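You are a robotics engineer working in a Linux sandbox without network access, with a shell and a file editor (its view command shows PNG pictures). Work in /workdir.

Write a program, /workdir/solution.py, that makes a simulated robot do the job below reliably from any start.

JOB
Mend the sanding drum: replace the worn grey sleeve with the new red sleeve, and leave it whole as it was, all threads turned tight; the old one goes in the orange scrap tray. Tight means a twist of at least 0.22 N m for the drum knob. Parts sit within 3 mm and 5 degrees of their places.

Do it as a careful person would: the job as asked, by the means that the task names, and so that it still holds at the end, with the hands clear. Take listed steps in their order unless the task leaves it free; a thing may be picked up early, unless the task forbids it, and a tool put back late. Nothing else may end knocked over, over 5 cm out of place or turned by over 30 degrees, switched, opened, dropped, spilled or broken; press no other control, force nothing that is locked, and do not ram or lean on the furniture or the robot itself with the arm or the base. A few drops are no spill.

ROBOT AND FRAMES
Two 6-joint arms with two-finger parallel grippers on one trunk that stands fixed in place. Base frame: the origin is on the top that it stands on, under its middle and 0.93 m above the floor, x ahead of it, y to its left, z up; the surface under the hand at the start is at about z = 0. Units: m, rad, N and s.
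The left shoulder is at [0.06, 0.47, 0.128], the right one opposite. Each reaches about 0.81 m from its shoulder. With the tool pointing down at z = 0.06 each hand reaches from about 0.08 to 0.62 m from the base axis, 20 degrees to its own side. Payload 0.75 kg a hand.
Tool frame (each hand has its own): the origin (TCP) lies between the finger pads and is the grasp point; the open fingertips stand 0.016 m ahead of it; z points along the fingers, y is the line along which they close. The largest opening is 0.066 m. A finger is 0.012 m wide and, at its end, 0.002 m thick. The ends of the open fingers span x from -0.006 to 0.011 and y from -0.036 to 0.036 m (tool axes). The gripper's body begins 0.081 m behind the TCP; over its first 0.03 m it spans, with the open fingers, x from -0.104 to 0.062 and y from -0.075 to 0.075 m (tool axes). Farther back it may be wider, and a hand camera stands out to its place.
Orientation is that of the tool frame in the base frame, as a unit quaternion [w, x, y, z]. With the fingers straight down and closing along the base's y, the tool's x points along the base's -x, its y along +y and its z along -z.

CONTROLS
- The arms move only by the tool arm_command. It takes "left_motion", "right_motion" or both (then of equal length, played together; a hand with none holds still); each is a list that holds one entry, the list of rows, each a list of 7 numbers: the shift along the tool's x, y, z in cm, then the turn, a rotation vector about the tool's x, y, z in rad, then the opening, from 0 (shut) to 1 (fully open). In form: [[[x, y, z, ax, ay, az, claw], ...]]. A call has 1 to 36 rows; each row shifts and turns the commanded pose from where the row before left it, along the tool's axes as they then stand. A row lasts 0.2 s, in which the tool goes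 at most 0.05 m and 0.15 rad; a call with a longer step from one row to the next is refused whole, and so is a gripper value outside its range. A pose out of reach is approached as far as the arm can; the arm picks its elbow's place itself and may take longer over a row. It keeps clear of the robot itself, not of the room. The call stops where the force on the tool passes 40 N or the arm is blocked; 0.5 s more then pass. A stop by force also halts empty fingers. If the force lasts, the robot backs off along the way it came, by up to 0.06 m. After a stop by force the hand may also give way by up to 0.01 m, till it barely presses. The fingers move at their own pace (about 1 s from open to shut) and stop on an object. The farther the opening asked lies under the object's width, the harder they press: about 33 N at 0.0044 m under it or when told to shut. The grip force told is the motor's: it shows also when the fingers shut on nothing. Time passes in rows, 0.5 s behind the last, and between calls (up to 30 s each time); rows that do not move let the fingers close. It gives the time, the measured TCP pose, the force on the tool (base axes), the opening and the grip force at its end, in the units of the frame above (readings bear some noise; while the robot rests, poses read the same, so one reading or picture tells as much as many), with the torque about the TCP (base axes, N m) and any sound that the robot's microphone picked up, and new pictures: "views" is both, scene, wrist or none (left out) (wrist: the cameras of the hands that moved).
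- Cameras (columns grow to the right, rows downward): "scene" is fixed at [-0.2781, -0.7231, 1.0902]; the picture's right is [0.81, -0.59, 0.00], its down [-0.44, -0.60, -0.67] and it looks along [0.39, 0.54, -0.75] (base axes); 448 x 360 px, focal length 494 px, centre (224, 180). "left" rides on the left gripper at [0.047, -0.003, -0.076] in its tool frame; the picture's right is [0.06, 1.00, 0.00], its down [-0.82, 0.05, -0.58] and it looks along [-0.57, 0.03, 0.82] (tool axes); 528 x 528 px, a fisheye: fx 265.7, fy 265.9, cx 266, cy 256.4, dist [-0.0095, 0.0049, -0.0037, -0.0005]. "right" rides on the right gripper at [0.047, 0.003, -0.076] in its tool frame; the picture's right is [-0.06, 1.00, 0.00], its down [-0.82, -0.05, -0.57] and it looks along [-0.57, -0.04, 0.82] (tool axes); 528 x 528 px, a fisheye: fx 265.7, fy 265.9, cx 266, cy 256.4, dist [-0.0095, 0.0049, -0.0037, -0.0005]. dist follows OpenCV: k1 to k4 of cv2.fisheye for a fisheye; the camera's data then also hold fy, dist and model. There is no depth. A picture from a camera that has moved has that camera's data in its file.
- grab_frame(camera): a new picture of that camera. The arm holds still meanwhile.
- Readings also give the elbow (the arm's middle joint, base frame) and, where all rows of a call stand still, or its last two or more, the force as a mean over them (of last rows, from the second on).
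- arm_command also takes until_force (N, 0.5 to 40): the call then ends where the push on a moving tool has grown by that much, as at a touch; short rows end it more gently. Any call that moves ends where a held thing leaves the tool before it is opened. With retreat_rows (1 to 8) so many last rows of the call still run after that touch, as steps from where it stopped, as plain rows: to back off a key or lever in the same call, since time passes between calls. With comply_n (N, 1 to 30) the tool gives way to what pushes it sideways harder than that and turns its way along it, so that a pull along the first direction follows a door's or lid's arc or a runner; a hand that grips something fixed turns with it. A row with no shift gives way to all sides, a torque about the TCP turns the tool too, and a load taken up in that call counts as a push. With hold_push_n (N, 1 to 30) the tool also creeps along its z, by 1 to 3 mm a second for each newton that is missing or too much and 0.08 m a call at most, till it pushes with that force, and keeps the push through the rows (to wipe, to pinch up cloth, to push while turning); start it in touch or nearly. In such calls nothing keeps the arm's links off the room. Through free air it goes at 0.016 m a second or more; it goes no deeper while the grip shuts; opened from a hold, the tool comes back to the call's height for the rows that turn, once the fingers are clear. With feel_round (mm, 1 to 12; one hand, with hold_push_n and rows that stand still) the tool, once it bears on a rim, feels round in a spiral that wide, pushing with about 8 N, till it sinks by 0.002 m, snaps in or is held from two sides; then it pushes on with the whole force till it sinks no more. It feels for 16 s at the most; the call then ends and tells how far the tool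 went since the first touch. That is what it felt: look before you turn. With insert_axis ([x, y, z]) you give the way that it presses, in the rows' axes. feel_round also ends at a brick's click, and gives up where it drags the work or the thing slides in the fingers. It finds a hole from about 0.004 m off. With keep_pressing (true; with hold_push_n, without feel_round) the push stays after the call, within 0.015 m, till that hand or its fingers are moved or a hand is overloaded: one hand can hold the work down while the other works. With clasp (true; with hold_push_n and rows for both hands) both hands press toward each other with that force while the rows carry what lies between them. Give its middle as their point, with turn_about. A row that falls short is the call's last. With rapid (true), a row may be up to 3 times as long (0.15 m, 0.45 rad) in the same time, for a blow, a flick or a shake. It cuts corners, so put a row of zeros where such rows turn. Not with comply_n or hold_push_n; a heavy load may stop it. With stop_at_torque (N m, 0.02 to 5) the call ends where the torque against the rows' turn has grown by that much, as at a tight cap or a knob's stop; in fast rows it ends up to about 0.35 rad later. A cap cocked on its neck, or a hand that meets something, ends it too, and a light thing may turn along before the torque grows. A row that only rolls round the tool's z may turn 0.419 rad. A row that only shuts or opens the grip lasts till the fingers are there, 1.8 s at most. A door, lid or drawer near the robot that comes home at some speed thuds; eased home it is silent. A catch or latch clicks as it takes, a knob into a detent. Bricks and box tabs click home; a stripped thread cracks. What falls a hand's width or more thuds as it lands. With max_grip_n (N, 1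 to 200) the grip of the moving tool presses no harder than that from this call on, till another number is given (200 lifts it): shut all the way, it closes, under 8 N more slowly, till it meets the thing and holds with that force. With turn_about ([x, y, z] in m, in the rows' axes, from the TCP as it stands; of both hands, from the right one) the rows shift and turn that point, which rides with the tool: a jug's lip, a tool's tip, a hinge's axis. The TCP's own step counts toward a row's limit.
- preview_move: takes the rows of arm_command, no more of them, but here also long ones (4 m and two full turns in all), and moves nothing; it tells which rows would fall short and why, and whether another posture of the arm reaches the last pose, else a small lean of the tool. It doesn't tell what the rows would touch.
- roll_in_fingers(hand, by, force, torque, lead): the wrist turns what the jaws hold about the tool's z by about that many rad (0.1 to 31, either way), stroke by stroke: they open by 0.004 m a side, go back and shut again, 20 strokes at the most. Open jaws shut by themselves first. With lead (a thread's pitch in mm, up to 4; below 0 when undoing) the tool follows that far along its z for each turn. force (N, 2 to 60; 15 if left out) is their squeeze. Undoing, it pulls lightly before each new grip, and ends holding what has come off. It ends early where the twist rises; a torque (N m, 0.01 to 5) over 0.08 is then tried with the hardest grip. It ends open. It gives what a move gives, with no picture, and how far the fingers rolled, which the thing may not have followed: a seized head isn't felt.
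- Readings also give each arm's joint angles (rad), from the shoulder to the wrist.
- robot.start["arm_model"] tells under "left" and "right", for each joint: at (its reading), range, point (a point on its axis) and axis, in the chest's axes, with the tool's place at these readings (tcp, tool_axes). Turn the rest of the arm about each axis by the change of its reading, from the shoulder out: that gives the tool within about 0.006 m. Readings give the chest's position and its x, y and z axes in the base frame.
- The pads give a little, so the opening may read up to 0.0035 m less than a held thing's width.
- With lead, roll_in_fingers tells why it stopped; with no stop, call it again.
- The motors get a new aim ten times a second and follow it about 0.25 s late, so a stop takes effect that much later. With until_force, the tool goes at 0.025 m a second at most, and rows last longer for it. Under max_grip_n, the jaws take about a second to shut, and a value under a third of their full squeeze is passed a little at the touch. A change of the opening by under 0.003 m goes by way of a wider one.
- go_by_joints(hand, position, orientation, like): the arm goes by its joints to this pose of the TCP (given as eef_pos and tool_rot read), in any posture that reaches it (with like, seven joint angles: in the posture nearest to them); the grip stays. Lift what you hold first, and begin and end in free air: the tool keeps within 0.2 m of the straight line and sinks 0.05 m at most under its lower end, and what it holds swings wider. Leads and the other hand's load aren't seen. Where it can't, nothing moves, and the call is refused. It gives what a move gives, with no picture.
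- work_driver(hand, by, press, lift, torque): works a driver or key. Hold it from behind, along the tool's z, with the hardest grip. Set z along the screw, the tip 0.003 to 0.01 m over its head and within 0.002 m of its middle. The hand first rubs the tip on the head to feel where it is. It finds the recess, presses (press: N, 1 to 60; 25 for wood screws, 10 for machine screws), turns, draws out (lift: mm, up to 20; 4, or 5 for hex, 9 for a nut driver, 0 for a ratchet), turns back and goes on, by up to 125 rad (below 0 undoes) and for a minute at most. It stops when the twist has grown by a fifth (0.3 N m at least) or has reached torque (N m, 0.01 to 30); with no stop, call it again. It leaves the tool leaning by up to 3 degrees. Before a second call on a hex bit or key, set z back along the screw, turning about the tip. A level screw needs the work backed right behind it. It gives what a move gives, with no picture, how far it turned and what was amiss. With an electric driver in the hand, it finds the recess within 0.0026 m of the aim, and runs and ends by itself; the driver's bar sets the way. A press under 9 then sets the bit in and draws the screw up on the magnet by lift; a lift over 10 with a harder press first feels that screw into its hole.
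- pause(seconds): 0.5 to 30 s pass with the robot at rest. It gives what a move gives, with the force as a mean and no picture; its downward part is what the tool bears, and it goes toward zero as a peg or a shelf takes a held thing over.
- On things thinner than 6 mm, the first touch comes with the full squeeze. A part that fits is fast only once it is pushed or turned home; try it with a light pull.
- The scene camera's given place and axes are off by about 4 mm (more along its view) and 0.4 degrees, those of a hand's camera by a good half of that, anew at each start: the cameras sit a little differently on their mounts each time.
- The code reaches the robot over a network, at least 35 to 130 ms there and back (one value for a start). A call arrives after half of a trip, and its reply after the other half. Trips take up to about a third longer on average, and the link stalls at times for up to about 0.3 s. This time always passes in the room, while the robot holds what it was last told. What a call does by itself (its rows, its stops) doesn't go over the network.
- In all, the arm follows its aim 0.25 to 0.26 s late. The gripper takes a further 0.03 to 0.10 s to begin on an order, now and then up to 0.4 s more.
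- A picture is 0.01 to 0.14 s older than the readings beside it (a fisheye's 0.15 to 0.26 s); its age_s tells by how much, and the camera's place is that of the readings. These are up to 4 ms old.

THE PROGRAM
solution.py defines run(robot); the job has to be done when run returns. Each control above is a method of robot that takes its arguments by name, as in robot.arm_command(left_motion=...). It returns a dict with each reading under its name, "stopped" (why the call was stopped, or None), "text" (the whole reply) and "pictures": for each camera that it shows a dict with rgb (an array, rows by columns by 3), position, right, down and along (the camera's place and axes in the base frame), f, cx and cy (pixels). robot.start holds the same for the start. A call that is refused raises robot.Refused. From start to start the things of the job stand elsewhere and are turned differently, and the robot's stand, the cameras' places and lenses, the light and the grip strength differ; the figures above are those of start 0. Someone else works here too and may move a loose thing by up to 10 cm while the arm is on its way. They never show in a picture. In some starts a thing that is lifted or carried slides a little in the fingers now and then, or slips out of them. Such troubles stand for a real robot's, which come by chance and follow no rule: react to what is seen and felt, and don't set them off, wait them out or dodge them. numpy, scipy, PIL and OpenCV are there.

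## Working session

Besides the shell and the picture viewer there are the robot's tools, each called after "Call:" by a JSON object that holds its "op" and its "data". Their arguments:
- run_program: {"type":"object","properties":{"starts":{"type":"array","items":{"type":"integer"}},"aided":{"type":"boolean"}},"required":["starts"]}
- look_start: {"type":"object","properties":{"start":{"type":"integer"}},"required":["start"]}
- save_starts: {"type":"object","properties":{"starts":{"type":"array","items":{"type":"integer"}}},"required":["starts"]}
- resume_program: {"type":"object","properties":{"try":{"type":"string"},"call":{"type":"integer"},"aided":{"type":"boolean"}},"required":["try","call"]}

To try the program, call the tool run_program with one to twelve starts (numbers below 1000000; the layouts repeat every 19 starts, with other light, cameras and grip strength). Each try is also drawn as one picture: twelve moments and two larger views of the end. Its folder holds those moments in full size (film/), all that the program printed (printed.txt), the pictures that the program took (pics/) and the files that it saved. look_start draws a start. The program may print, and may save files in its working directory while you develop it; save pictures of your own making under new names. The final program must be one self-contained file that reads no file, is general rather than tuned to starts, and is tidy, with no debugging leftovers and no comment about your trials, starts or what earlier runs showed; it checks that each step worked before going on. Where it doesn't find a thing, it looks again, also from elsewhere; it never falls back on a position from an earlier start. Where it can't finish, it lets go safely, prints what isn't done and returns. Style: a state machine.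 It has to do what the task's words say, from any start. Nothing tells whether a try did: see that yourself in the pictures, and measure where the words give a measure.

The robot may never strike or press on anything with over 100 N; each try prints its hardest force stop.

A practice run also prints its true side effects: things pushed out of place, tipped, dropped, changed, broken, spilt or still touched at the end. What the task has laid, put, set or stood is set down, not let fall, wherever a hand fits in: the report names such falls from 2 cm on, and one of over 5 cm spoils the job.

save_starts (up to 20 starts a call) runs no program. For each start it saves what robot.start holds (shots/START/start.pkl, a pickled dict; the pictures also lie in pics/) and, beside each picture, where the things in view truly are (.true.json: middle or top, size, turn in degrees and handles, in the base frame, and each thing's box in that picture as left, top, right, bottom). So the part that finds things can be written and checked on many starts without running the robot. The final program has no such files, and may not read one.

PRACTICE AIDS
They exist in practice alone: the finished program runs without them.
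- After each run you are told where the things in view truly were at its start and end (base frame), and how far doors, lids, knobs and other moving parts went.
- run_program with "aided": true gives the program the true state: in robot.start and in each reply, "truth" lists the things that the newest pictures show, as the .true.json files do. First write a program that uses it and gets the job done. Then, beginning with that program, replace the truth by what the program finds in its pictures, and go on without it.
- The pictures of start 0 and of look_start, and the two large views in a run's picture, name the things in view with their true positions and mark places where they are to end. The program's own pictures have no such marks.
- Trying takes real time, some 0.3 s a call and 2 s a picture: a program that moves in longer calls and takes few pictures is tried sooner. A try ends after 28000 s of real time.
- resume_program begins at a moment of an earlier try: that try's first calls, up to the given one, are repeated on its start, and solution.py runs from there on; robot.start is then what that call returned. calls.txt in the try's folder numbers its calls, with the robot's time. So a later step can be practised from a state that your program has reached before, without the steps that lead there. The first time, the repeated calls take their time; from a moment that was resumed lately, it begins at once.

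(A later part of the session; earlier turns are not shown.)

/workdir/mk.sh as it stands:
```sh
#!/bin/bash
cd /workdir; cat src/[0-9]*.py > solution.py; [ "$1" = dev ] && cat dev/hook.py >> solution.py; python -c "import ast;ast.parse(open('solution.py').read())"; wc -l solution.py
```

```bash
cd /workdir && cat dev/hook.py dev/drop.py dev/sum.sh; for s in 0 1 2 3 4 5 7 8 9 13 16 18; do echo "start $s"; grep -E "## (DROP|LANDED)" runs/021_start$s/log.txt | cut -c1-160; done
```

```text
# ---- dev hook
import pickle,time as _time,traceback,builtins
np.set_printoptions(linewidth=220,suppress=True,precision=4)
_f=open('log.txt','w');_L=dict(views=[]);_T={};_t0=_time.time();_now=[0]
_NM={'worn grey sleeve':'grey','new red sleeve':'red','yellow sleeve':'yellow','flange washer':'washer','drum knob':'knob','sanding drum stand':'stand','orange scrap tray':'tray','sanding drum kit board':'board'}
def note(*a): _f.write(' '.join(str(i) for i in a)+'\n');_f.flush()
def print(*a): note('##',*a);builtins.print(*[str(x)[:150] for x in a])
def mm(v): return (np.asarray(v)*1000).round(1).tolist()
def _wrap(cls,name,after,before=None):
    f=getattr(cls,name)
    def g(self,*a,**k):
        if before:before(self,*a,**k)
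        r=f(self,*a,**k);after(self,r,*a,**k);return r
    g.__name__=name;setattr(cls,name,g)
def _read(self,r,reply):
    _now[0]=reply['time'];self.F=reply[self.side+'_wrist_force']
    if reply.get('stopped'):note('   STOP',reply['stopped'][:130],self.F,round(self.torque,2))
    _truth(reply)
def _truth(reply):
    if reply.get('truth'):
        for t in reply['truth']:
            k=_NM.get(t['name'])
            if k:
                o=_T.get(k);_T[k]=t
                if o and (np.linalg.norm(np.subtract(o['centre'],t['centre']))>.012 or abs(o['tilt']-t['tilt'])>8) and not(_J[0] and _J[0].part==k and _J[0].grip):note('   TRUTH',k,o['centre'],o['tilt'],'->',t['centre'],t['tilt'])
    for w in('sound','heard','microphone'):
        for l in reply.get('text','').split('\n'):
            if w in l:note('   SOUND',l[:120])
_J=[None]
_wrap(Arm,'read',_read)
def _snap(self):
    r=self.robot.grab_frame(camera=self.side);_truth(r);return r['pictures'][self.side]
Arm.snap=_snap
def _loc(self,n,view,doubt): view.n=n
_wrap(Board,'locate',_loc)
def _look(self,V,board):
    J=_J[0];_L['views'].append(dict(h=self.side,pic=V.lens,R=V.R,t=V.t,p=self.p,Rt=self.R,open=self.opening,truth=list(_T.values()),things=dict(J.things),stack=J.stack,grip=J.grip,part=J.part,tag=J.tag,mat=V.mat));_L['b']=[*board.p[:2],board.yaw]
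    V.i=len(_L['views'])-1
    note(f'  [{V.i}] t{_now[0]:.0f}',self.side[0],'n',V.n,'p',mm(self.p),'ax',np.degrees(self.R[:2,2]).round(1),'yaw',round(np.degrees(yaw_of(self.R))),'off',mm(self.shift),np.degrees(self.twist).round(1),'o',self.opening,'F',self.F,'elb',self.q[2])
_wrap(Arm,'look',_look)
def _true(k):
    t=_T.get(k);b=_T.get('board');J=_J[0]
    if not t or not b:return None
    Q=rot(UP*wrap(J.board.yaw-np.radians(b['yaw']),np.pi));return Q@(np.array(t['centre'])-at_height(b['centre'],0))+at_height(J.board.p,0)
def _desc(k,f):
    if f is None:return f'{k} None'
    c=_true(k);e='' if c is None else f"err {mm(f.on_axis({'stand':.0675,'tray':.014}.get(k,f.shape.height/2))-c)} T{_T[k]['centre']} {_T[k]['yaw']} tilt {_T[k]['tilt']}"
    return f"{k} {f.agree:.2f} { {str(a):round(float(b[0]),2) for a,b in f.colours().items()} } x{f.exposed():.2f} {mm(f.p)} tilt {np.degrees(tilt_of(f.R)):.0f} {e}"
_wrap(Job,'track',lambda s,f,v,k,*a,**kw:note('      sight',_desc(k,f)))
_wrap(Job,'search',lambda s,f,v,k,*a,**kw:note('      SEARCH',_desc(k,f)))
_wrap(Job,'see_held',lambda s,f,v:note('      held',_desc(s.part,f),'in tool',mm(s.grip[0])))
_wrap(Job,'knob_on',lambda s,r,st:note('      on',_desc('knob',r[0]),'rise',r[1] and mm(r[1])))
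_wrap(Job,'held_over_stand',lambda s,r,**k:note('      offset',mm(r[1])))
_wrap(Job,'read_stack',lambda s,r,st:note('      stack',r))
_wrap(Planner,'route',lambda s,L,*a,**k:note('      leg',s.name,L.arm.side,f'c{L.cost:.1f} lean {L.lean}',np.degrees([L.yaw_from,L.yaw_to]).round(),L.to))
_wrap(Arm,'roll',lambda s,r,a,**k:note('      roll',round(a,2),'j6',s.q[5],'T',round(s.torque,2),'o',s.opening,'p',mm(s.p)))
_wrap(Arm,'jaws',lambda s,r,w:note('      jaws',w,s.opening,'p',mm(s.p)))
_wrap(Arm,'wait',lambda s,r,n=3:n>3 and note('      wait T',round(s.torque,2)))
def _state(name):
    f=getattr(Job,name)
    def g(self):
        self.tag=name;note(f'== {name} {self.part} t={_now[0]:.0f} real={_time.time()-_t0:.0f}');return f(self)
    g.__name__=name;setattr(Job,name,g)
for _n in 'find_board survey plan fetch lift deliver set_down fit unscrew screw tighten inspect finish recover give_up'.split()+[n for n in ('right_up',) if hasattr(Job,n)]:_state(_n)
def run(robot):
    J=Job(robot);_J[0]=J
    try:J.run()
    except Exception:note(traceback.format_exc());builtins.print(traceback.format_exc()[-600:])
    finally:
        _L['mounts']={a.side:(a.mount_t,a.mount_R) for a in J.arms};pickle.dump(_L,open('log.pkl','wb'))

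# ---- drop test
_send=Arm.send;_dropped=set();_rng=[None]
def send(self,rows,**o):
    J=_J[0]
    if _rng[0] is None:_rng[0]=np.random.default_rng(int(abs(J.robot.start['left_eef_pos'][0]*1e4)+abs(J.robot.start['right_eef_pos'][1]*1e6)))
    key=(J.part,J.leg and J.bound_for('stand')) if J else None
    if J and getattr(J,'tag','')=='deliver' and J.grip and self is J.arm and len(rows)>8 and key not in _dropped:
        _dropped.add(key)
        if _rng[0].random()<DROP:
            k=int(_rng[0].integers(1,len(rows)-2));a=max(0,k-3)
            if a:_send(self,rows[:a])
            m=[[*map(float,r),0. if i+a<k else 1.] for i,r in enumerate(rows[a:k+3])]
            self.read(self.robot.arm_command(**{self.side+'_motion':[m]}));self.aim=self.q
            _send(self,[np.zeros(6)]*8);note('## DROP',J.part,k,len(rows),mm(self.p));J.grip0=J.grip
            r=self.robot.grab_frame(camera='scene');g=J.grip;J.grip=None;_truth(r);J.grip=g
            t=_T[J.part];note('## LANDED',t['centre'],t['tilt'],'stand',_T['stand']['centre'])
            return 'the held thing left the tool'
    return _send(self,rows,**o)
Arm.send=send
DROP=1.0
#!/bin/bash
# usage: sum.sh RUN
for d in /workdir/runs/$(printf %03d $1)_*; do echo "--- $(basename $d): $(grep -c '^== unscrew' $d/log.txt) un, $(grep -c '^== screw' $d/log.txt) sc, $(grep -c '^== tighten' $d/log.txt) ti, $(grep '^==' $d/log.txt | tail -1)"; grep -n -E "^##|TRUTH|STOP|SOUND|Error|File" $d/log.txt | cut -c1-${2:-170} | head -${3:-25}; done
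start 0
## DROP knob 7 24 [279.1, 63.6, 216.5]
## LANDED [0.272, 0.193, 0.023] 180 stand [0.276, 0.0, 0.079]
start 1
## DROP knob 17 43 [269.2, -142.8, 215.6]
## LANDED [0.292, -0.165, 0.023] 180 stand [0.221, -0.092, 0.079]
start 2
## DROP knob 29 41 [386.9, -161.8, 219.0]
## LANDED [0.36, -0.108, 0.023] 180 stand [0.374, -0.027, 0.079]
start 3
## DROP knob 4 42 [272.0, -64.3, 216.6]
## LANDED [0.266, -0.056, 0.154] 0 stand [0.266, -0.056, 0.079]
## DROP washer 15 21 [393.5, -92.9, 214.9]
## LANDED [0.366, -0.079, 0.017] 0 stand [0.273, -0.041, 0.079]
## DROP yellow 15 23 [169.9, 63.9, 211.1]
## LANDED [0.195, 0.035, 0.03] 0 stand [0.273, -0.041, 0.079]
## DROP grey 18 24 [256.7, -210.3, 216.2]
## LANDED [0.26, -0.189, 0.034] 0 stand [0.273, -0.041, 0.079]
## DROP red 17 31 [267.7, 47.5, 219.1]
## LANDED [0.265, 0.088, 0.03] 0 stand [0.273, -0.041, 0.079]
## DROP yellow 25 28 [272.8, -43.5, 218.9]
## LANDED [0.263, -0.032, 0.13] 35 stand [0.273, -0.042, 0.079]
start 4
## DROP knob 6 26 [329.9, 93.9, 219.5]
## LANDED [0.07, 0.05, 0.018] 90 stand [0.353, 0.065, 0.079]
start 5
## DROP knob 15 39 [426.7, -236.8, 218.8]
## LANDED [0.456, -0.278, 0.023] 180 stand [0.38, -0.182, 0.079]
start 7
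## DROP knob 6 25 [277.2, 61.6, 218.8]
## LANDED [0.261, 0.118, 0.023] 0 stand [0.272, 0.014, 0.079]
## DROP washer 5 25 [277.8, 48.0, 217.6]
## LANDED [0.273, 0.021, 0.147] 57 stand [0.272, 0.014, 0.079]
## DROP yellow 12 28 [331.4, 99.4, 213.2]
## LANDED [0.333, 0.105, 0.037] 90 stand [0.273, 0.013, 0.079]
start 8
## DROP knob 34 42 [353.4, -238.3, 216.8]
## LANDED [0.345, -0.224, 0.023] 0 stand [0.275, -0.12, 0.079]
## DROP washer 19 27 [327.2, -304.1, 216.1]
## LANDED [0.322, -0.271, 0.017] 0 stand [0.275, -0.12, 0.079]
## DROP yellow 7 23 [274.1, -79.1, 216.6]
## LANDED [0.276, -0.106, 0.131] 35 stand [0.275, -0.12, 0.079]
start 9
## DROP knob 20 42 [328.5, -119.0, 217.2]
## LANDED [0.325, -0.104, 0.023] 0 stand [0.279, -0.033, 0.079]
## DROP washer 5 24 [293.4, -60.8, 214.4]
## LANDED [0.258, 0.01, 0.036] 8 stand [0.279, -0.033, 0.079]
start 13
## DROP knob 15 41 [335.1, -120.9, 215.4]
## LANDED [0.28, -0.215, 0.023] 180 stand [0.34, -0.064, 0.079]
start 16
## DROP knob 2 26 [371.6, 71.4, 215.9]
## LANDED [0.345, 0.175, 0.023] 0 stand [0.371, 0.068, 0.079]
## DROP washer 7 21 [399.0, 119.7, 214.0]
## LANDED [0.411, 0.131, 0.02] 162 stand [0.371, 0.068, 0.079]
start 18
## DROP knob 11 27 [162.8, 89.2, 219.6]
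## LANDED [0.162, 0.066, 0.027] 56 stand [0.174, -0.021, 0.079]
## DROP washer 3 27 [177.8, -7.9, 214.5]
## LANDED [0.174, -0.02, 0.129] 0 stand [0.174, -0.021, 0.079]
```

```bash
cd /workdir && ./mk.sh && cp solution.py dev/solution_v1.py && cp -r src dev/src_v1 && tail -5 solution.py
```

```text
1515 solution.py
        print('Not done:', '; '.join(left) or 'the last check')


def run(robot):
    Job(robot).run()
```

Call:
{"op": "run_program", "data": {"starts": [2001,2002,2003,2004,2005,2006,2007,2008,2009,2010,2011,2012], "aided": false}}

```text
start 2001: the program ran to its end; ended at 749 s after 401 calls; force stops 0; side effects: none; picture: runs/022_start2001/film.png
truly, at the start (base frame, m): sanding drum stand middle [0.318, -0.123, 0.079], turned -45.0 degrees; new red sleeve middle [0.17, 0.162, 0.03], turned -125.0 degrees; yellow sleeve middle [0.318, -0.123, 0.104], turned -45.0 degrees; flange washer middle [0.318, -0.123, 0.129], turned -45.0 degrees; drum knob middle [0.318, -0.123, 0.146], turned -45.0 degrees; worn grey sleeve middle [0.318, -0.123, 0.066], turned -45.0 degrees; scrap top [0.213, -0.283, 0.015], turned -92.0 degrees; orange scrap tray middle [0.213, -0.283, 0.025], turned -92.0 degrees; sanding drum kit board middle [0.269, -0.065, 0.006], turned -92.0 degrees
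truly, at the end (base frame, m): sanding drum stand middle [0.318, -0.123, 0.079], turned -45.0 degrees; new red sleeve middle [0.319, -0.122, 0.066], turned -127.0 degrees; yellow sleeve middle [0.319, -0.122, 0.104], turned -48.0 degrees; flange washer middle [0.318, -0.123, 0.129], turned -48.0 degrees; drum knob middle [0.318, -0.123, 0.146], turned 94.0 degrees; worn grey sleeve middle [0.211, -0.282, 0.034], turned -44.0 degrees; scrap top [0.213, -0.283, 0.015], turned -92.0 degrees; orange scrap tray middle [0.213, -0.283, 0.025], turned -92.0 degrees; long cardboard box middle [0.34, -0.73, 0.1], turned -178.0 degrees; spare bar lamp middle [0.128, 0.717, 0.011], turned -172.0 degrees; sanding drum kit board middle [0.269, -0.065, 0.006], turned -92.0 degrees
Trouble in fetch: the knob is not where it was
Done: the drum has its new sleeve, the knob is tight and the worn sleeve is in the tray.

start 2002: the program ran to its end; ended at 657 s after 379 calls; force stops 0; side effects: none; picture: runs/022_start2002/film.png
truly, at the start (base frame, m): sanding drum stand middle [0.273, 0.013, 0.079], turned -82.0 degrees; new red sleeve middle [0.212, 0.158, 0.03], turned -149.0 degrees; yellow sleeve middle [0.273, 0.013, 0.104], turned -82.0 degrees; flange washer middle [0.273, 0.013, 0.129], turned -82.0 degrees; drum knob middle [0.273, 0.013, 0.146], turned -82.0 degrees; worn grey sleeve middle [0.273, 0.013, 0.066], turned -82.0 degrees; scrap top [0.264, -0.173, 0.015], turned -88.0 degrees; orange scrap tray middle [0.264, -0.173, 0.025], turned -88.0 degrees; sanding drum kit board middle [0.305, 0.049, 0.006], turned -88.0 degrees; sanding drum leaflet middle [0.614, -0.033, 0.133], turned -82.0 degrees
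truly, at the end (base frame, m): sanding drum stand middle [0.275, 0.014, 0.079], turned -80.0 degrees; new red sleeve middle [0.275, 0.013, 0.066], turned -149.0 degrees; yellow sleeve middle [0.275, 0.014, 0.104], turned -84.0 degrees; flange washer middle [0.274, 0.013, 0.129], turned -75.0 degrees; drum knob middle [0.275, 0.014, 0.146], turned -26.0 degrees; worn grey sleeve middle [0.263, -0.171, 0.034], turned -80.0 degrees; scrap top [0.264, -0.173, 0.015], turned -88.0 degrees; long cardboard box middle [0.34, -0.68, 0.1], turned -178.0 degrees; orange scrap tray middle [0.264, -0.173, 0.025], turned -88.0 degrees; spare bar lamp middle [0.128, 0.767, 0.011], turned -172.0 degrees
Done: the drum has its new sleeve, the knob is tight and the worn sleeve is in the tray.

start 2003: the program ran to its end; ended at 865 s after 499 calls; force stops 0; side effects: none; picture: runs/022_start2003/film.png
truly, at the start (base frame, m): sanding drum stand middle [0.275, -0.12, 0.079], turned -110.0 degrees; new red sleeve middle [0.18, 0.129, 0.03], turned -148.0 degrees; yellow sleeve middle [0.275, -0.12, 0.104], turned -110.0 degrees; flange washer middle [0.275, -0.12, 0.129], turned -110.0 degrees; drum knob middle [0.275, -0.12, 0.146], turned -110.0 degrees; worn grey sleeve middle [0.275, -0.12, 0.066], turned -110.0 degrees; scrap top [0.207, -0.277, 0.015], turned -92.0 degrees; orange scrap tray middle [0.207, -0.277, 0.025], turned -92.0 degrees; long cardboard box middle [0.34, -0.73, 0.1], turned -178.0 degrees; sanding drum kit board middle [0.264, -0.058, 0.006], turned -92.0 degrees
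truly, at the end (base frame, m): sanding drum stand middle [0.275, -0.119, 0.079], turned -110.0 degrees; new red sleeve middle [0.275, -0.12, 0.066], turned -148.0 degrees; yellow sleeve middle [0.275, -0.119, 0.104], turned -113.0 degrees; flange washer middle [0.275, -0.119, 0.129], turned -117.0 degrees; drum knob middle [0.275, -0.119, 0.146], turned -81.0 degrees; worn grey sleeve middle [0.208, -0.278, 0.034], turned -109.0 degrees; scrap top [0.207, -0.276, 0.015], turned -92.0 degrees; orange scrap tray middle [0.207, -0.276, 0.025], turned -92.0 degrees; long cardboard box middle [0.34, -0.73, 0.1], turned -178.0 degrees; spare bar lamp middle [0.128, 0.717, 0.011], turned -172.0 degrees
truly, parts that move: end chest top drawer slides from 0 (shut) to 420 (open) mm: 0 at the start, 0 to 0 on the way, 0 at the end
Trouble in fetch: the fingers do not get down round the yellow
Trouble in fit: the stand is not where it was
Trouble in fit: the washer does not go onto the stand
Done: the drum has its new sleeve, the knob is tight and the worn sleeve is in the tray.

start 2004: the program ran to its end; ended at 646 s after 363 calls; force stops 0; side effects: none; picture: runs/022_start2004/film.png
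truly, at the start (base frame, m): sanding drum stand middle [0.282, -0.033, 0.079], turned -87.0 degrees; new red sleeve middle [0.171, 0.103, 0.03], turned 110.0 degrees; yellow sleeve middle [0.282, -0.033, 0.104], turned -87.0 degrees; flange washer middle [0.282, -0.033, 0.129], turned -87.0 degrees; drum knob middle [0.282, -0.033, 0.146], turned -87.0 degrees; worn grey sleeve middle [0.282, -0.033, 0.066], turned -87.0 degrees; scrap top [0.254, -0.205, 0.015], turned -84.0 degrees; sanding drum kit board middle [0.28, 0.019, 0.006], turned -84.0 degrees; orange scrap tray middle [0.254, -0.205, 0.025], turned -84.0 degrees; sanding drum leaflet middle [0.631, 0.073, 0.133], turned -86.0 degrees
truly, at the end (base frame, m): sanding drum stand middle [0.282, -0.038, 0.079], turned -94.0 degrees; new red sleeve middle [0.282, -0.037, 0.066], turned 95.0 degrees; yellow sleeve middle [0.282, -0.037, 0.104], turned -98.0 degrees; flange washer middle [0.282, -0.037, 0.129], turned -96.0 degrees; drum knob middle [0.282, -0.038, 0.146], turned 154.0 degrees; worn grey sleeve middle [0.253, -0.204, 0.034], turned -85.0 degrees; scrap top [0.254, -0.205, 0.015], turned -84.0 degrees; long cardboard box middle [0.34, -0.68, 0.1], turned -178.0 degrees; orange scrap tray middle [0.254, -0.205, 0.025], turned -84.0 degrees; end chest top drawer middle [0.114, -0.58, -0.145], slid to 0.0 (shut 0.0, open 0.42)
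truly, parts that move: end chest top drawer slides from 0 (shut) to 420 (open) mm: 0 at the start, 0 to 0 on the way, 0 at the end
Done: the drum has its new sleeve, the knob is tight and the worn sleeve is in the tray.

start 2005: the program ran to its end; ended at 691 s after 420 calls; force stops 0; side effects: none; picture: runs/022_start2005/film.png
truly, at the start (base frame, m): sanding drum stand middle [0.257, 0.017, 0.079], turned -87.0 degrees; new red sleeve middle [0.308, 0.153, 0.03], turned -76.0 degrees; yellow sleeve middle [0.257, 0.017, 0.104], turned -87.0 degrees; flange washer middle [0.257, 0.017, 0.129], turned -87.0 degrees; drum knob middle [0.257, 0.017, 0.146], turned -87.0 degrees; worn grey sleeve middle [0.257, 0.017, 0.066], turned -87.0 degrees; scrap top [0.283, -0.172, 0.015], turned -81.0 degrees; orange scrap tray middle [0.283, -0.172, 0.025], turned -81.0 degrees; sanding drum kit board middle [0.296, 0.053, 0.006], turned -81.0 degrees; sanding drum leaflet middle [0.645, 0.062, 0.133], turned -86.0 degrees
truly, at the end (base frame, m): sanding drum stand middle [0.256, 0.017, 0.079], turned -89.0 degrees; new red sleeve middle [0.255, 0.017, 0.066], turned -79.0 degrees; yellow sleeve middle [0.256, 0.018, 0.104], turned -92.0 degrees; flange washer middle [0.255, 0.018, 0.129], turned -95.0 degrees; drum knob middle [0.256, 0.017, 0.146], turned 34.0 degrees; worn grey sleeve middle [0.282, -0.172, 0.034], turned -89.0 degrees; scrap top [0.283, -0.172, 0.015], turned -81.0 degrees; long cardboard box middle [0.39, -0.68, 0.1], turned -178.0 degrees; orange scrap tray middle [0.283, -0.172, 0.025], turned -81.0 degrees; spare bar lamp middle [0.178, 0.767, 0.011], turned -172.0 degrees
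Done: the drum has its new sleeve, the knob is tight and the worn sleeve is in the tray.

start 2006: the program ran to its end; ended at 732 s after 422 calls; force stops 0; side effects: none; picture: runs/022_start2006/film.png
truly, at the start (base frame, m): sanding drum stand middle [0.289, -0.001, 0.079], turned -73.0 degrees; new red sleeve middle [0.182, 0.222, 0.03], turned -8.0 degrees; yellow sleeve middle [0.289, -0.001, 0.104], turned -73.0 degrees; flange washer middle [0.289, -0.001, 0.129], turned -73.0 degrees; drum knob middle [0.289, -0.001, 0.146], turned -73.0 degrees; worn grey sleeve middle [0.289, -0.001, 0.066], turned -73.0 degrees; scrap top [0.213, -0.189, 0.015], turned -95.0 degrees; orange scrap tray middle [0.213, -0.189, 0.025], turned -95.0 degrees; sanding drum kit board middle [0.281, 0.026, 0.006], turned -95.0 degrees; sanding drum leaflet middle [0.591, -0.021, 0.133], turned -86.0 degrees
truly, at the end (base frame, m): sanding drum stand middle [0.288, -0.003, 0.079], turned -73.0 degrees; new red sleeve middle [0.288, -0.003, 0.066], turned -12.0 degrees; yellow sleeve middle [0.288, -0.002, 0.104], turned -77.0 degrees; flange washer middle [0.289, -0.002, 0.129], turned -73.0 degrees; drum knob middle [0.288, -0.003, 0.146], turned 44.0 degrees; worn grey sleeve middle [0.213, -0.188, 0.034], turned -72.0 degrees; scrap top [0.213, -0.189, 0.015], turned -95.0 degrees; long cardboard box middle [0.29, -0.68, 0.1], turned -178.0 degrees; orange scrap tray middle [0.213, -0.189, 0.025], turned -95.0 degrees
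Done: the drum has its new sleeve, the knob is tight and the worn sleeve is in the tray.

start 2007: the program ran to its end; ended at 742 s after 418 calls; force stops 0; side effects: none; picture: runs/022_start2007/film.png
truly, at the start (base frame, m): sanding drum stand middle [0.224, -0.118, 0.079], turned -98.0 degrees; new red sleeve middle [0.256, 0.152, 0.03], turned -68.0 degrees; yellow sleeve middle [0.224, -0.118, 0.104], turned -98.0 degrees; flange washer middle [0.224, -0.118, 0.129], turned -98.0 degrees; drum knob middle [0.224, -0.118, 0.146], turned -98.0 degrees; worn grey sleeve middle [0.224, -0.118, 0.066], turned -98.0 degrees; scrap top [0.209, -0.282, 0.015], turned -86.0 degrees; orange scrap tray middle [0.209, -0.282, 0.025], turned -86.0 degrees; sanding drum leaflet middle [0.614, -0.206, 0.133], turned -88.0 degrees; sanding drum kit board middle [0.245, -0.059, 0.006], turned -86.0 degrees; spare bar lamp middle [0.127, 0.667, 0.011], turned -172.0 degrees
truly, at the end (base frame, m): sanding drum stand middle [0.224, -0.119, 0.079], turned -98.0 degrees; new red sleeve middle [0.224, -0.118, 0.066], turned -70.0 degrees; yellow sleeve middle [0.225, -0.118, 0.104], turned -103.0 degrees; flange washer middle [0.225, -0.118, 0.129], turned -105.0 degrees; drum knob middle [0.224, -0.119, 0.146], turned 108.0 degrees; worn grey sleeve middle [0.207, -0.28, 0.034], turned -98.0 degrees; scrap top [0.209, -0.282, 0.015], turned -86.0 degrees; orange scrap tray middle [0.209, -0.282, 0.025], turned -86.0 degrees; long cardboard box middle [0.34, -0.78, 0.1], turned -178.0 degrees; sanding drum leaflet middle [0.614, -0.206, 0.133], turned -88.0 degrees
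Done: the drum has its new sleeve, the knob is tight and the worn sleeve is in the tray.

start 2008: the program ran to its end; ended at 616 s after 351 calls; force stops 0; side effects: none; picture: runs/022_start2008/film.png
truly, at the start (base frame, m): sanding drum stand middle [0.34, -0.064, 0.079], turned -90.0 degrees; new red sleeve middle [0.243, 0.068, 0.03], turned 22.0 degrees; yellow sleeve middle [0.34, -0.064, 0.104], turned -90.0 degrees; flange washer middle [0.34, -0.064, 0.129], turned -90.0 degrees; drum knob middle [0.34, -0.064, 0.146], turned -90.0 degrees; worn grey sleeve middle [0.34, -0.064, 0.066], turned -90.0 degrees; scrap top [0.179, -0.062, 0.015], turned 106.0 degrees; sanding drum kit board middle [0.283, -0.036, 0.006], turned -83.0 degrees; orange scrap tray middle [0.179, -0.062, 0.025], turned 106.0 degrees; sanding drum leaflet middle [0.626, -0.099, 0.133], turned -90.0 degrees
truly, at the end (base frame, m): sanding drum stand middle [0.336, -0.065, 0.079], turned -87.0 degrees; new red sleeve middle [0.336, -0.064, 0.066], turned 23.0 degrees; yellow sleeve middle [0.336, -0.065, 0.104], turned -90.0 degrees; flange washer middle [0.336, -0.065, 0.129], turned -92.0 degrees; drum knob middle [0.336, -0.065, 0.146], turned -84.0 degrees; worn grey sleeve middle [0.181, -0.062, 0.034], turned -90.0 degrees; scrap top [0.179, -0.062, 0.015], turned 106.0 degrees; long cardboard box middle [0.34, -0.73, 0.1], turned -178.0 degrees; spare bar lamp middle [0.128, 0.717, 0.011], turned -172.0 degrees
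Done: the drum has its new sleeve, the knob is tight and the worn sleeve is in the tray.

start 2009: the program ran to its end; ended at 658 s after 374 calls; force stops 0; side effects: none; picture: runs/022_start2009/film.png
truly, at the start (base frame, m): sanding drum stand middle [0.264, -0.058, 0.079], turned -112.0 degrees; new red sleeve middle [0.236, 0.162, 0.03], turned -115.0 degrees; yellow sleeve middle [0.264, -0.058, 0.104], turned -112.0 degrees; flange washer middle [0.264, -0.058, 0.129], turned -112.0 degrees; drum knob middle [0.264, -0.058, 0.146], turned -112.0 degrees; worn grey sleeve middle [0.264, -0.058, 0.066], turned -112.0 degrees; scrap top [0.186, -0.258, 0.015], turned -94.0 degrees; sanding drum kit board middle [0.25, -0.042, 0.006], turned -94.0 degrees; orange scrap tray middle [0.186, -0.258, 0.025], turned -94.0 degrees; sanding drum leaflet middle [0.578, -0.146, 0.133], turned -94.0 degrees
truly, at the end (base frame, m): sanding drum stand middle [0.263, -0.058, 0.079], turned -112.0 degrees; new red sleeve middle [0.263, -0.058, 0.066], turned -116.0 degrees; yellow sleeve middle [0.262, -0.058, 0.104], turned -113.0 degrees; flange washer middle [0.262, -0.058, 0.129], turned -118.0 degrees; drum knob middle [0.263, -0.058, 0.146], turned -16.0 degrees; worn grey sleeve middle [0.187, -0.259, 0.034], turned -106.0 degrees; scrap top [0.186, -0.258, 0.015], turned -94.0 degrees; orange scrap tray middle [0.186, -0.258, 0.025], turned -94.0 degrees; long cardboard box middle [0.29, -0.73, 0.1], turned -178.0 degrees; sanding drum leaflet middle [0.578, -0.146, 0.133], turned -94.0 degrees; spare bar lamp middle [0.078, 0.717, 0.011], turned -172.0 degrees
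Trouble in fetch: the knob is not where it was
Done: the drum has its new sleeve, the knob is tight and the worn sleeve is in the tray.

start 2010: the program ran to its end; ended at 666 s after 389 calls; force stops 0; side effects: none; picture: runs/022_start2010/film.png
truly, at the start (base frame, m): sanding drum stand middle [0.283, 0.025, 0.079], turned -77.0 degrees; new red sleeve middle [0.322, 0.188, 0.03], turned -46.0 degrees; yellow sleeve middle [0.283, 0.025, 0.104], turned -77.0 degrees; flange washer middle [0.283, 0.025, 0.129], turned -77.0 degrees; drum knob middle [0.283, 0.025, 0.146], turned -77.0 degrees; worn grey sleeve middle [0.283, 0.025, 0.066], turned -77.0 degrees; scrap top [0.221, -0.171, 0.015], turned -94.0 degrees; orange scrap tray middle [0.221, -0.171, 0.025], turned -94.0 degrees; sanding drum kit board middle [0.286, 0.045, 0.006], turned -94.0 degrees; sanding drum leaflet middle [0.65, 0.01, 0.133], turned -79.0 degrees
truly, at the end (base frame, m): sanding drum stand middle [0.282, 0.024, 0.079], turned -77.0 degrees; new red sleeve middle [0.282, 0.024, 0.066], turned -47.0 degrees; yellow sleeve middle [0.283, 0.023, 0.104], turned -81.0 degrees; flange washer middle [0.282, 0.024, 0.129], turned -74.0 degrees; drum knob middle [0.282, 0.024, 0.146], turned 40.0 degrees; worn grey sleeve middle [0.22, -0.169, 0.034], turned -79.0 degrees; scrap top [0.221, -0.171, 0.015], turned -94.0 degrees; long cardboard box middle [0.39, -0.68, 0.1], turned -178.0 degrees; orange scrap tray middle [0.221, -0.171, 0.025], turned -94.0 degrees; spare bar lamp middle [0.178, 0.767, 0.011], turned -172.0 degrees
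Trouble in fetch: the red is not where it was
Done: the drum has its new sleeve, the knob is tight and the worn sleeve is in the tray.

start 2011: the program ran to its end; ended at 697 s after 397 calls; force stops 0; side effects: none; picture: runs/022_start2011/film.png
truly, at the start (base frame, m): sanding drum stand middle [0.371, 0.067, 0.079], turned -86.0 degrees; new red sleeve middle [0.221, 0.134, 0.03], turned -113.0 degrees; yellow sleeve middle [0.371, 0.067, 0.104], turned -86.0 degrees; flange washer middle [0.371, 0.067, 0.129], turned -86.0 degrees; drum knob middle [0.371, 0.067, 0.146], turned -86.0 degrees; worn grey sleeve middle [0.371, 0.067, 0.066], turned -86.0 degrees; scrap top [0.294, -0.164, 0.015], turned -89.0 degrees; orange scrap tray middle [0.294, -0.164, 0.025], turned -89.0 degrees; sanding drum kit board middle [0.341, 0.057, 0.006], turned -89.0 degrees; sanding drum leaflet middle [0.663, 0.013, 0.133], turned -91.0 degrees
truly, at the end (base frame, m): sanding drum stand middle [0.369, 0.07, 0.079], turned -86.0 degrees; new red sleeve middle [0.369, 0.071, 0.066], turned -101.0 degrees; yellow sleeve middle [0.369, 0.07, 0.104], turned -90.0 degrees; flange washer middle [0.369, 0.071, 0.129], turned -89.0 degrees; drum knob middle [0.369, 0.07, 0.146], turned 57.0 degrees; worn grey sleeve middle [0.293, -0.164, 0.034], turned -84.0 degrees; scrap top [0.294, -0.164, 0.015], turned -89.0 degrees; long cardboard box middle [0.34, -0.68, 0.1], turned -178.0 degrees; orange scrap tray middle [0.294, -0.164, 0.025], turned -89.0 degrees; spare bar lamp middle [0.128, 0.767, 0.011], turned -172.0 degrees
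Done: the drum has its new sleeve, the knob is tight and the worn sleeve is in the tray.

start 2012: the program ran to its end; ended at 722 s after 429 calls; force stops 0; side effects: none; picture: runs/022_start2012/film.png
truly, at the start (base frame, m): sanding drum stand middle [0.294, -0.045, 0.079], turned -44.0 degrees; new red sleeve middle [0.292, 0.13, 0.03], turned 103.0 degrees; yellow sleeve middle [0.294, -0.045, 0.104], turned -44.0 degrees; flange washer middle [0.294, -0.045, 0.129], turned -44.0 degrees; drum knob middle [0.294, -0.045, 0.146], turned -44.0 degrees; worn grey sleeve middle [0.294, -0.045, 0.066], turned -44.0 degrees; scrap top [0.285, -0.233, 0.015], turned -78.0 degrees; orange scrap tray middle [0.285, -0.233, 0.025], turned -78.0 degrees; sanding drum kit board middle [0.287, -0.007, 0.006], turned -78.0 degrees; sanding drum leaflet middle [0.68, -0.111, 0.133], turned -84.0 degrees
truly, at the end (base frame, m): sanding drum stand middle [0.294, -0.044, 0.079], turned -44.0 degrees; new red sleeve middle [0.293, -0.044, 0.066], turned 101.0 degrees; yellow sleeve middle [0.294, -0.044, 0.104], turned -46.0 degrees; flange washer middle [0.294, -0.044, 0.129], turned -48.0 degrees; worn grey sleeve middle [0.284, -0.231, 0.034], turned -43.0 degrees; scrap top [0.285, -0.232, 0.015], turned -78.0 degrees; orange scrap tray middle [0.285, -0.232, 0.025], turned -78.0 degrees; long cardboard box middle [0.39, -0.73, 0.1], turned -178.0 degrees; spare bar lamp middle [0.178, 0.717, 0.011], turned -172.0 degrees
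Trouble in fetch: the knob is not where it was
Done: the drum has its new sleeve, the knob is tight and the worn sleeve is in the tray.
```

View /workdir/runs/022_start2012/film.png

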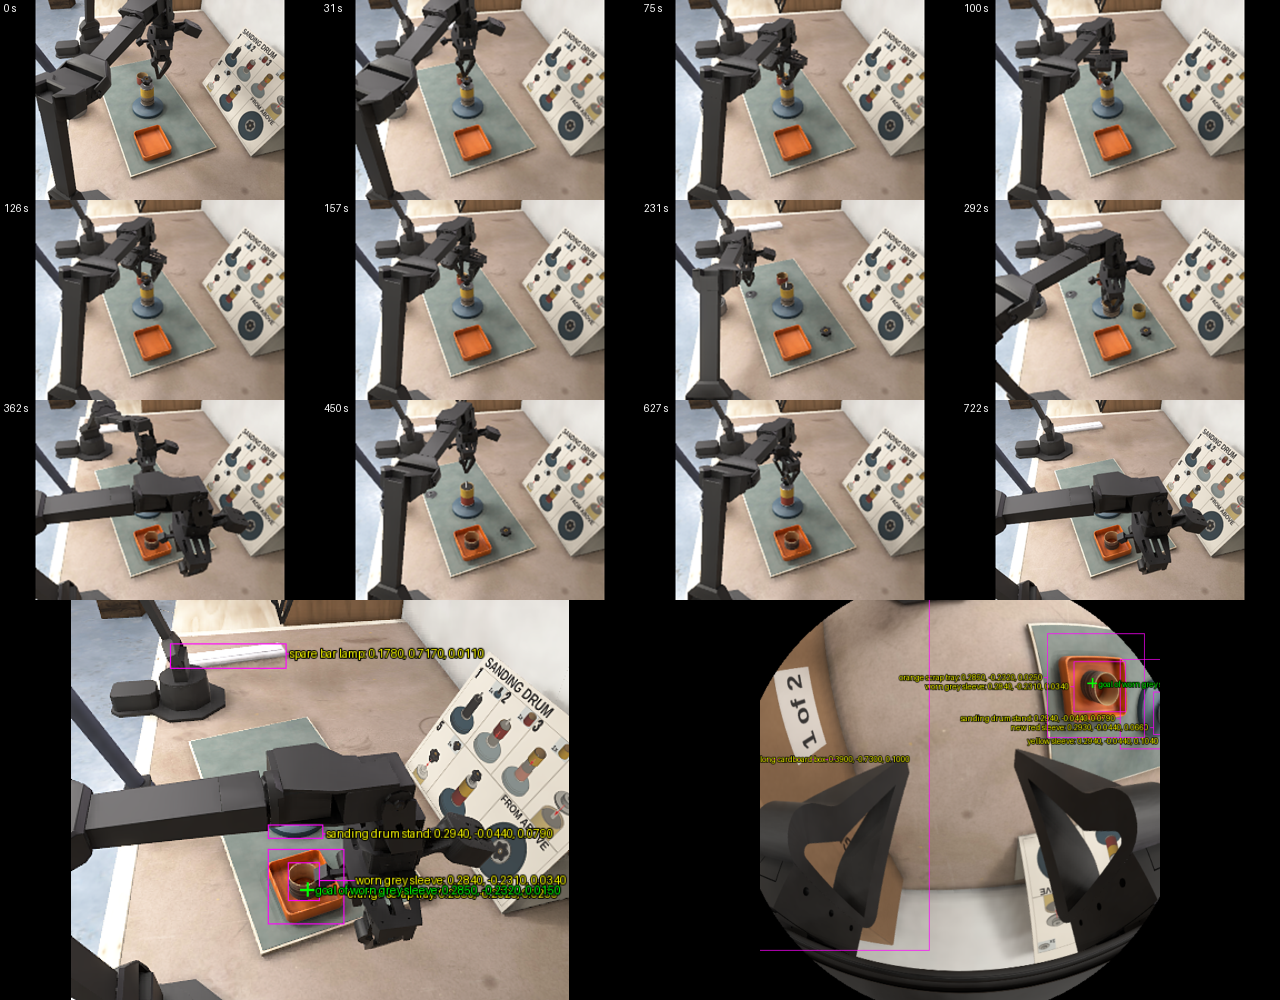

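View /workdir/runs/022_start2003/film.png

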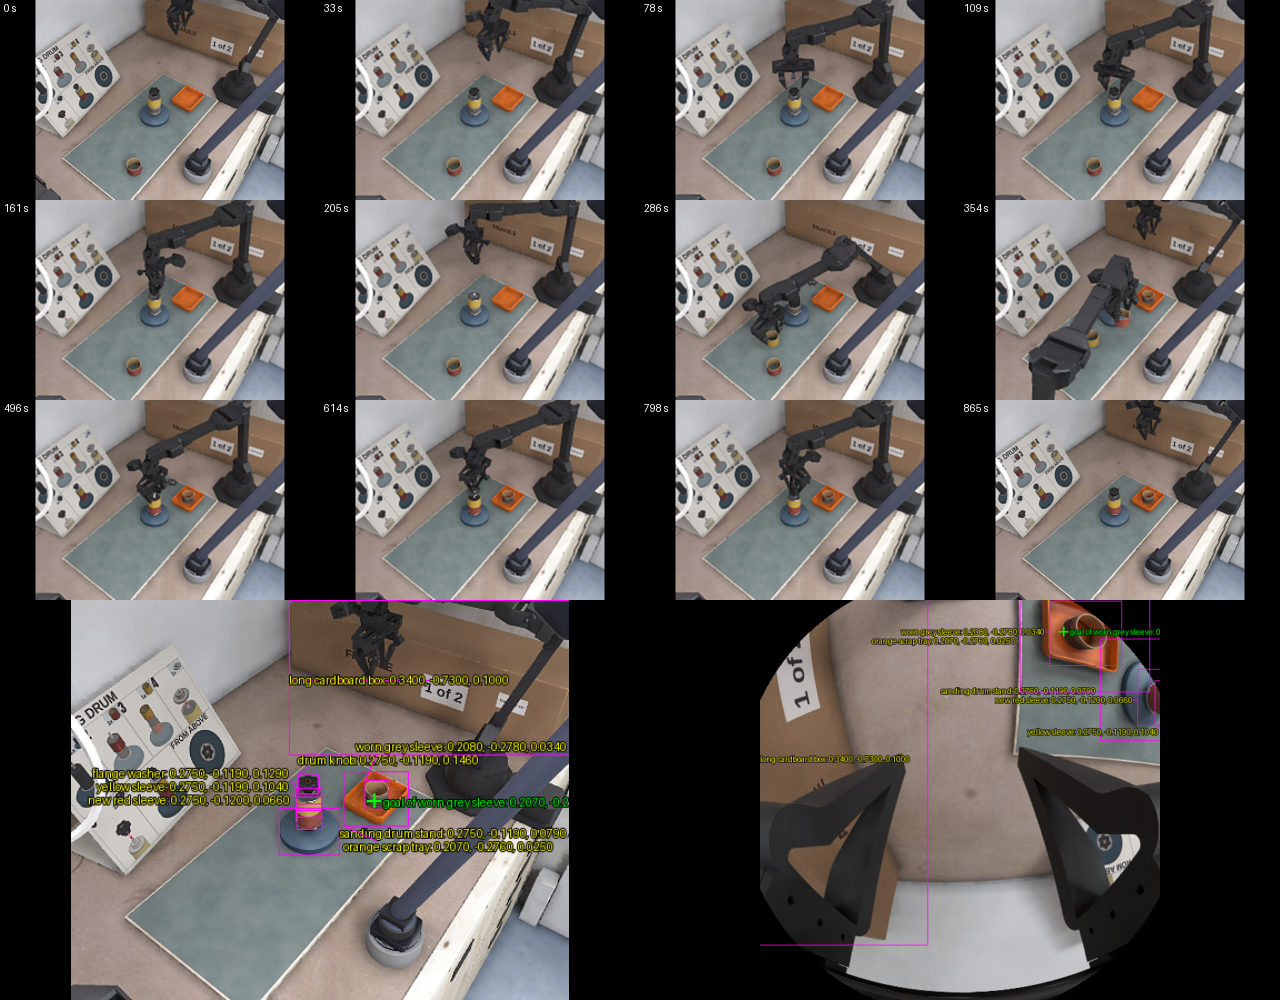

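```bash
cd /workdir; ls runs/022_start2003 runs/022_start2003/film; ls runs/022_start2003/pics | wc -l; head -20 runs/022_start2003/calls.txt | cut -c1-200
```

```text
runs/022_start2003:
calls.txt
film
film.png
pics
printed.txt
solution.py

runs/022_start2003/film:
00_0s.png
01_33s.png
02_78s.png
03_109s.png
04_161s.png
05_205s.png
06_286s.png
07_354s.png
08_496s.png
09_614s.png
10_798s.png
11_865s.png
284
1 2.4 s arm_command
2 3.6 s arm_command
3 8.1 s arm_command
4 8.2 s grab_frame
5 10.1 s arm_command
6 10.2 s grab_frame
7 14.2 s arm_command
8 15.4 s arm_command
9 19.1 s arm_command
10 19.2 s grab_frame
11 21.1 s arm_command
12 21.3 s grab_frame
13 33.0 s arm_command
14 33.1 s grab_frame
15 43.8 s arm_command
16 48.1 s arm_command
17 48.2 s grab_frame
18 51.9 s arm_command
19 52.0 s grab_frame
20 58.0 s arm_command
```

```bash
cd /workdir && ls runs/022_start2012/pics | tail -8; ls runs/022_start2003/pics | grep png | tr '\n' ' '; grep -n grab runs/022_start2003/calls.txt | awk '{print $2}' | tr '\n' ' '
```

```text
456_right.json
456_right.png
458_right.json
458_right.png
474_right.json
474_right.png
476_right.json
476_right.png
000_left.png 000_right.png 000_scene.png 005_left.png 007_left.png 012_right.png 015_right.png 018_right.png 022_left.png 025_left.png 029_right.png 032_right.png 036_right.png 039_right.png 047_right.png 051_right.png 058_right.png 062_right.png 069_right.png 071_right.png 079_right.png 081_right.png 088_right.png 090_right.png 095_right.png 097_right.png 105_right.png 108_right.png 114_right.png 116_right.png 120_right.png 122_right.png 128_right.png 131_right.png 133_right.png 139_right.png 142_right.png 144_right.png 149_right.png 153_right.png 155_right.png 160_right.png 162_right.png 164_right.png 170_right.png 173_right.png 175_right.png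 182_right.png 184_right.png 187_right.png 192_right.png 197_left.png 199_left.png 207_left.png 210_left.png 212_left.png 217_left.png 222_right.png 224_right.png 229_right.png 232_right.png 235_right.png 237_right.png 239_right.png 242_right.png 246_right.png 248_right.png 259_right.png 263_left.png 267_right.png 269_right.png 279_right.png 281_right.png 284_right.png 286_right.png 288_right.png 291_right.png 294_right.png 297_right.png 299_right.png 305_right.png 309_right.png 314_right.png 316_right.png 318_right.png 320_right.png 328_right.png 334_right.png 336_right.png 340_right.png 342_right.png 347_right.png 349_right.png 357_right.png 359_right.png 362_right.png 367_right.png 369_right.png 371_right.png 373_right.png 375_right.png 382_right.png 388_right.png 390_right.png 392_right.png 395_right.png 398_right.png 400_right.png 405_right.png 408_right.png 415_right.png 417_right.png 423_right.png 425_right.png 427_right.png 435_right.png 441_right.png 443_right.png 445_right.png 451_right.png 453_right.png 455_right.png 459_right.png 461_right.png 465_right.png 469_right.png 474_right.png 476_right.png 482_right.png 485_right.png 491_right.png 493_right.png 499_right.png 501_right.png 511_right.png 513_right.png 521_right.png 525_right.png 532_right.png 534_right.png 546_right.png 548_right.png 8.2 10.2 19.2 21.3 33.1 48.2 52.0 61.4 65.7 71.9 75.3 87.7 93.1 103.7 109.2 120.5 124.8 135.1 139.6 150.6 154.9 162.9 167.3 178.5 183.0 194.0 196.4 206.4 211.0 218.1 223.7 226.3 234.1 240.8 246.0 253.4 260.3 262.8 270.4 276.0 280.5 288.1 293.4 296.4 307.4 313.1 317.4 324.6 334.4 337.2 347.4 354.2 358.4 366.2 378.6 381.5 388.7 396.4 401.2 404.1 409.4 414.7 418.8 422.0 440.7 449.4 461.6 464.7 476.1 483.4 488.2 489.7 492.4 496.0 501.2 506.2 509.5 516.9 526.2 533.1 536.2 539.9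 545.2 553.9 559.6 563.2 566.9 569.6 574.8 577.5 584.8 587.6 590.7 595.8 598.6 601.7 605.2 609.9 617.4 623.1 625.9 628.9 633.6 637.9 641.4 647.4 658.6 666.7 669.7 675.4 677.1 680.1 687.0 692.7 694.3 697.1 702.9 704.5 706.1 709.9 713.2 719.6 726.2 735.8 740.2 752.1 756.6 766.8 771.2 782.3 786.6 799.9 804.5 818.0 824.6 835.9 839.3 854.4 861.0 
```

```bash
cd /workdir && cat > dev/sheet.py <<'E'
import sys,glob,cv2,numpy as np
# usage: sheet.py DIR first last [x0,y0,x1,y1] [scale] [cols]
d=sys.argv[1];a,b=int(sys.argv[2]),int(sys.argv[3])
box=eval(sys.argv[4]) if len(sys.argv)>4 else (0,0,528,440)
sc=float(sys.argv[5]) if len(sys.argv)>5 else .6
cols=int(sys.argv[6]) if len(sys.argv)>6 else 5
ims=[]
for f in sorted(glob.glob(f'/workdir/runs/{d}/pics/*.png')):
    n=f.split('/')[-1]
    if 'scene' in n or not a<=int(n.split('_')[0])<=b:continue
    im=cv2.imread(f)[box[1]:box[3],box[0]:box[2]];im=cv2.resize(im,None,fx=sc,fy=sc,interpolation=cv2.INTER_CUBIC if sc>1 else cv2.INTER_AREA)
    cv2.putText(im,n[:-4],(3,14),0,.5,(0,255,255),1);ims.append(im)
while len(ims)%cols:ims.append(ims[0]*0)
cv2.imwrite('/workdir/dev/z.png',np.vstack([np.hstack(ims[i:i+cols]) for i in range(0,len(ims),cols)]))
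E
python dev/sheet.py 022_start2012 450 480 "(0,0,528,440)" 0.8 3; cp dev/z.png dev/z1.png; python dev/sheet.py 022_start2003 305 400 "(150,150,390,390)" 1 6
```

```text
(no output)
```

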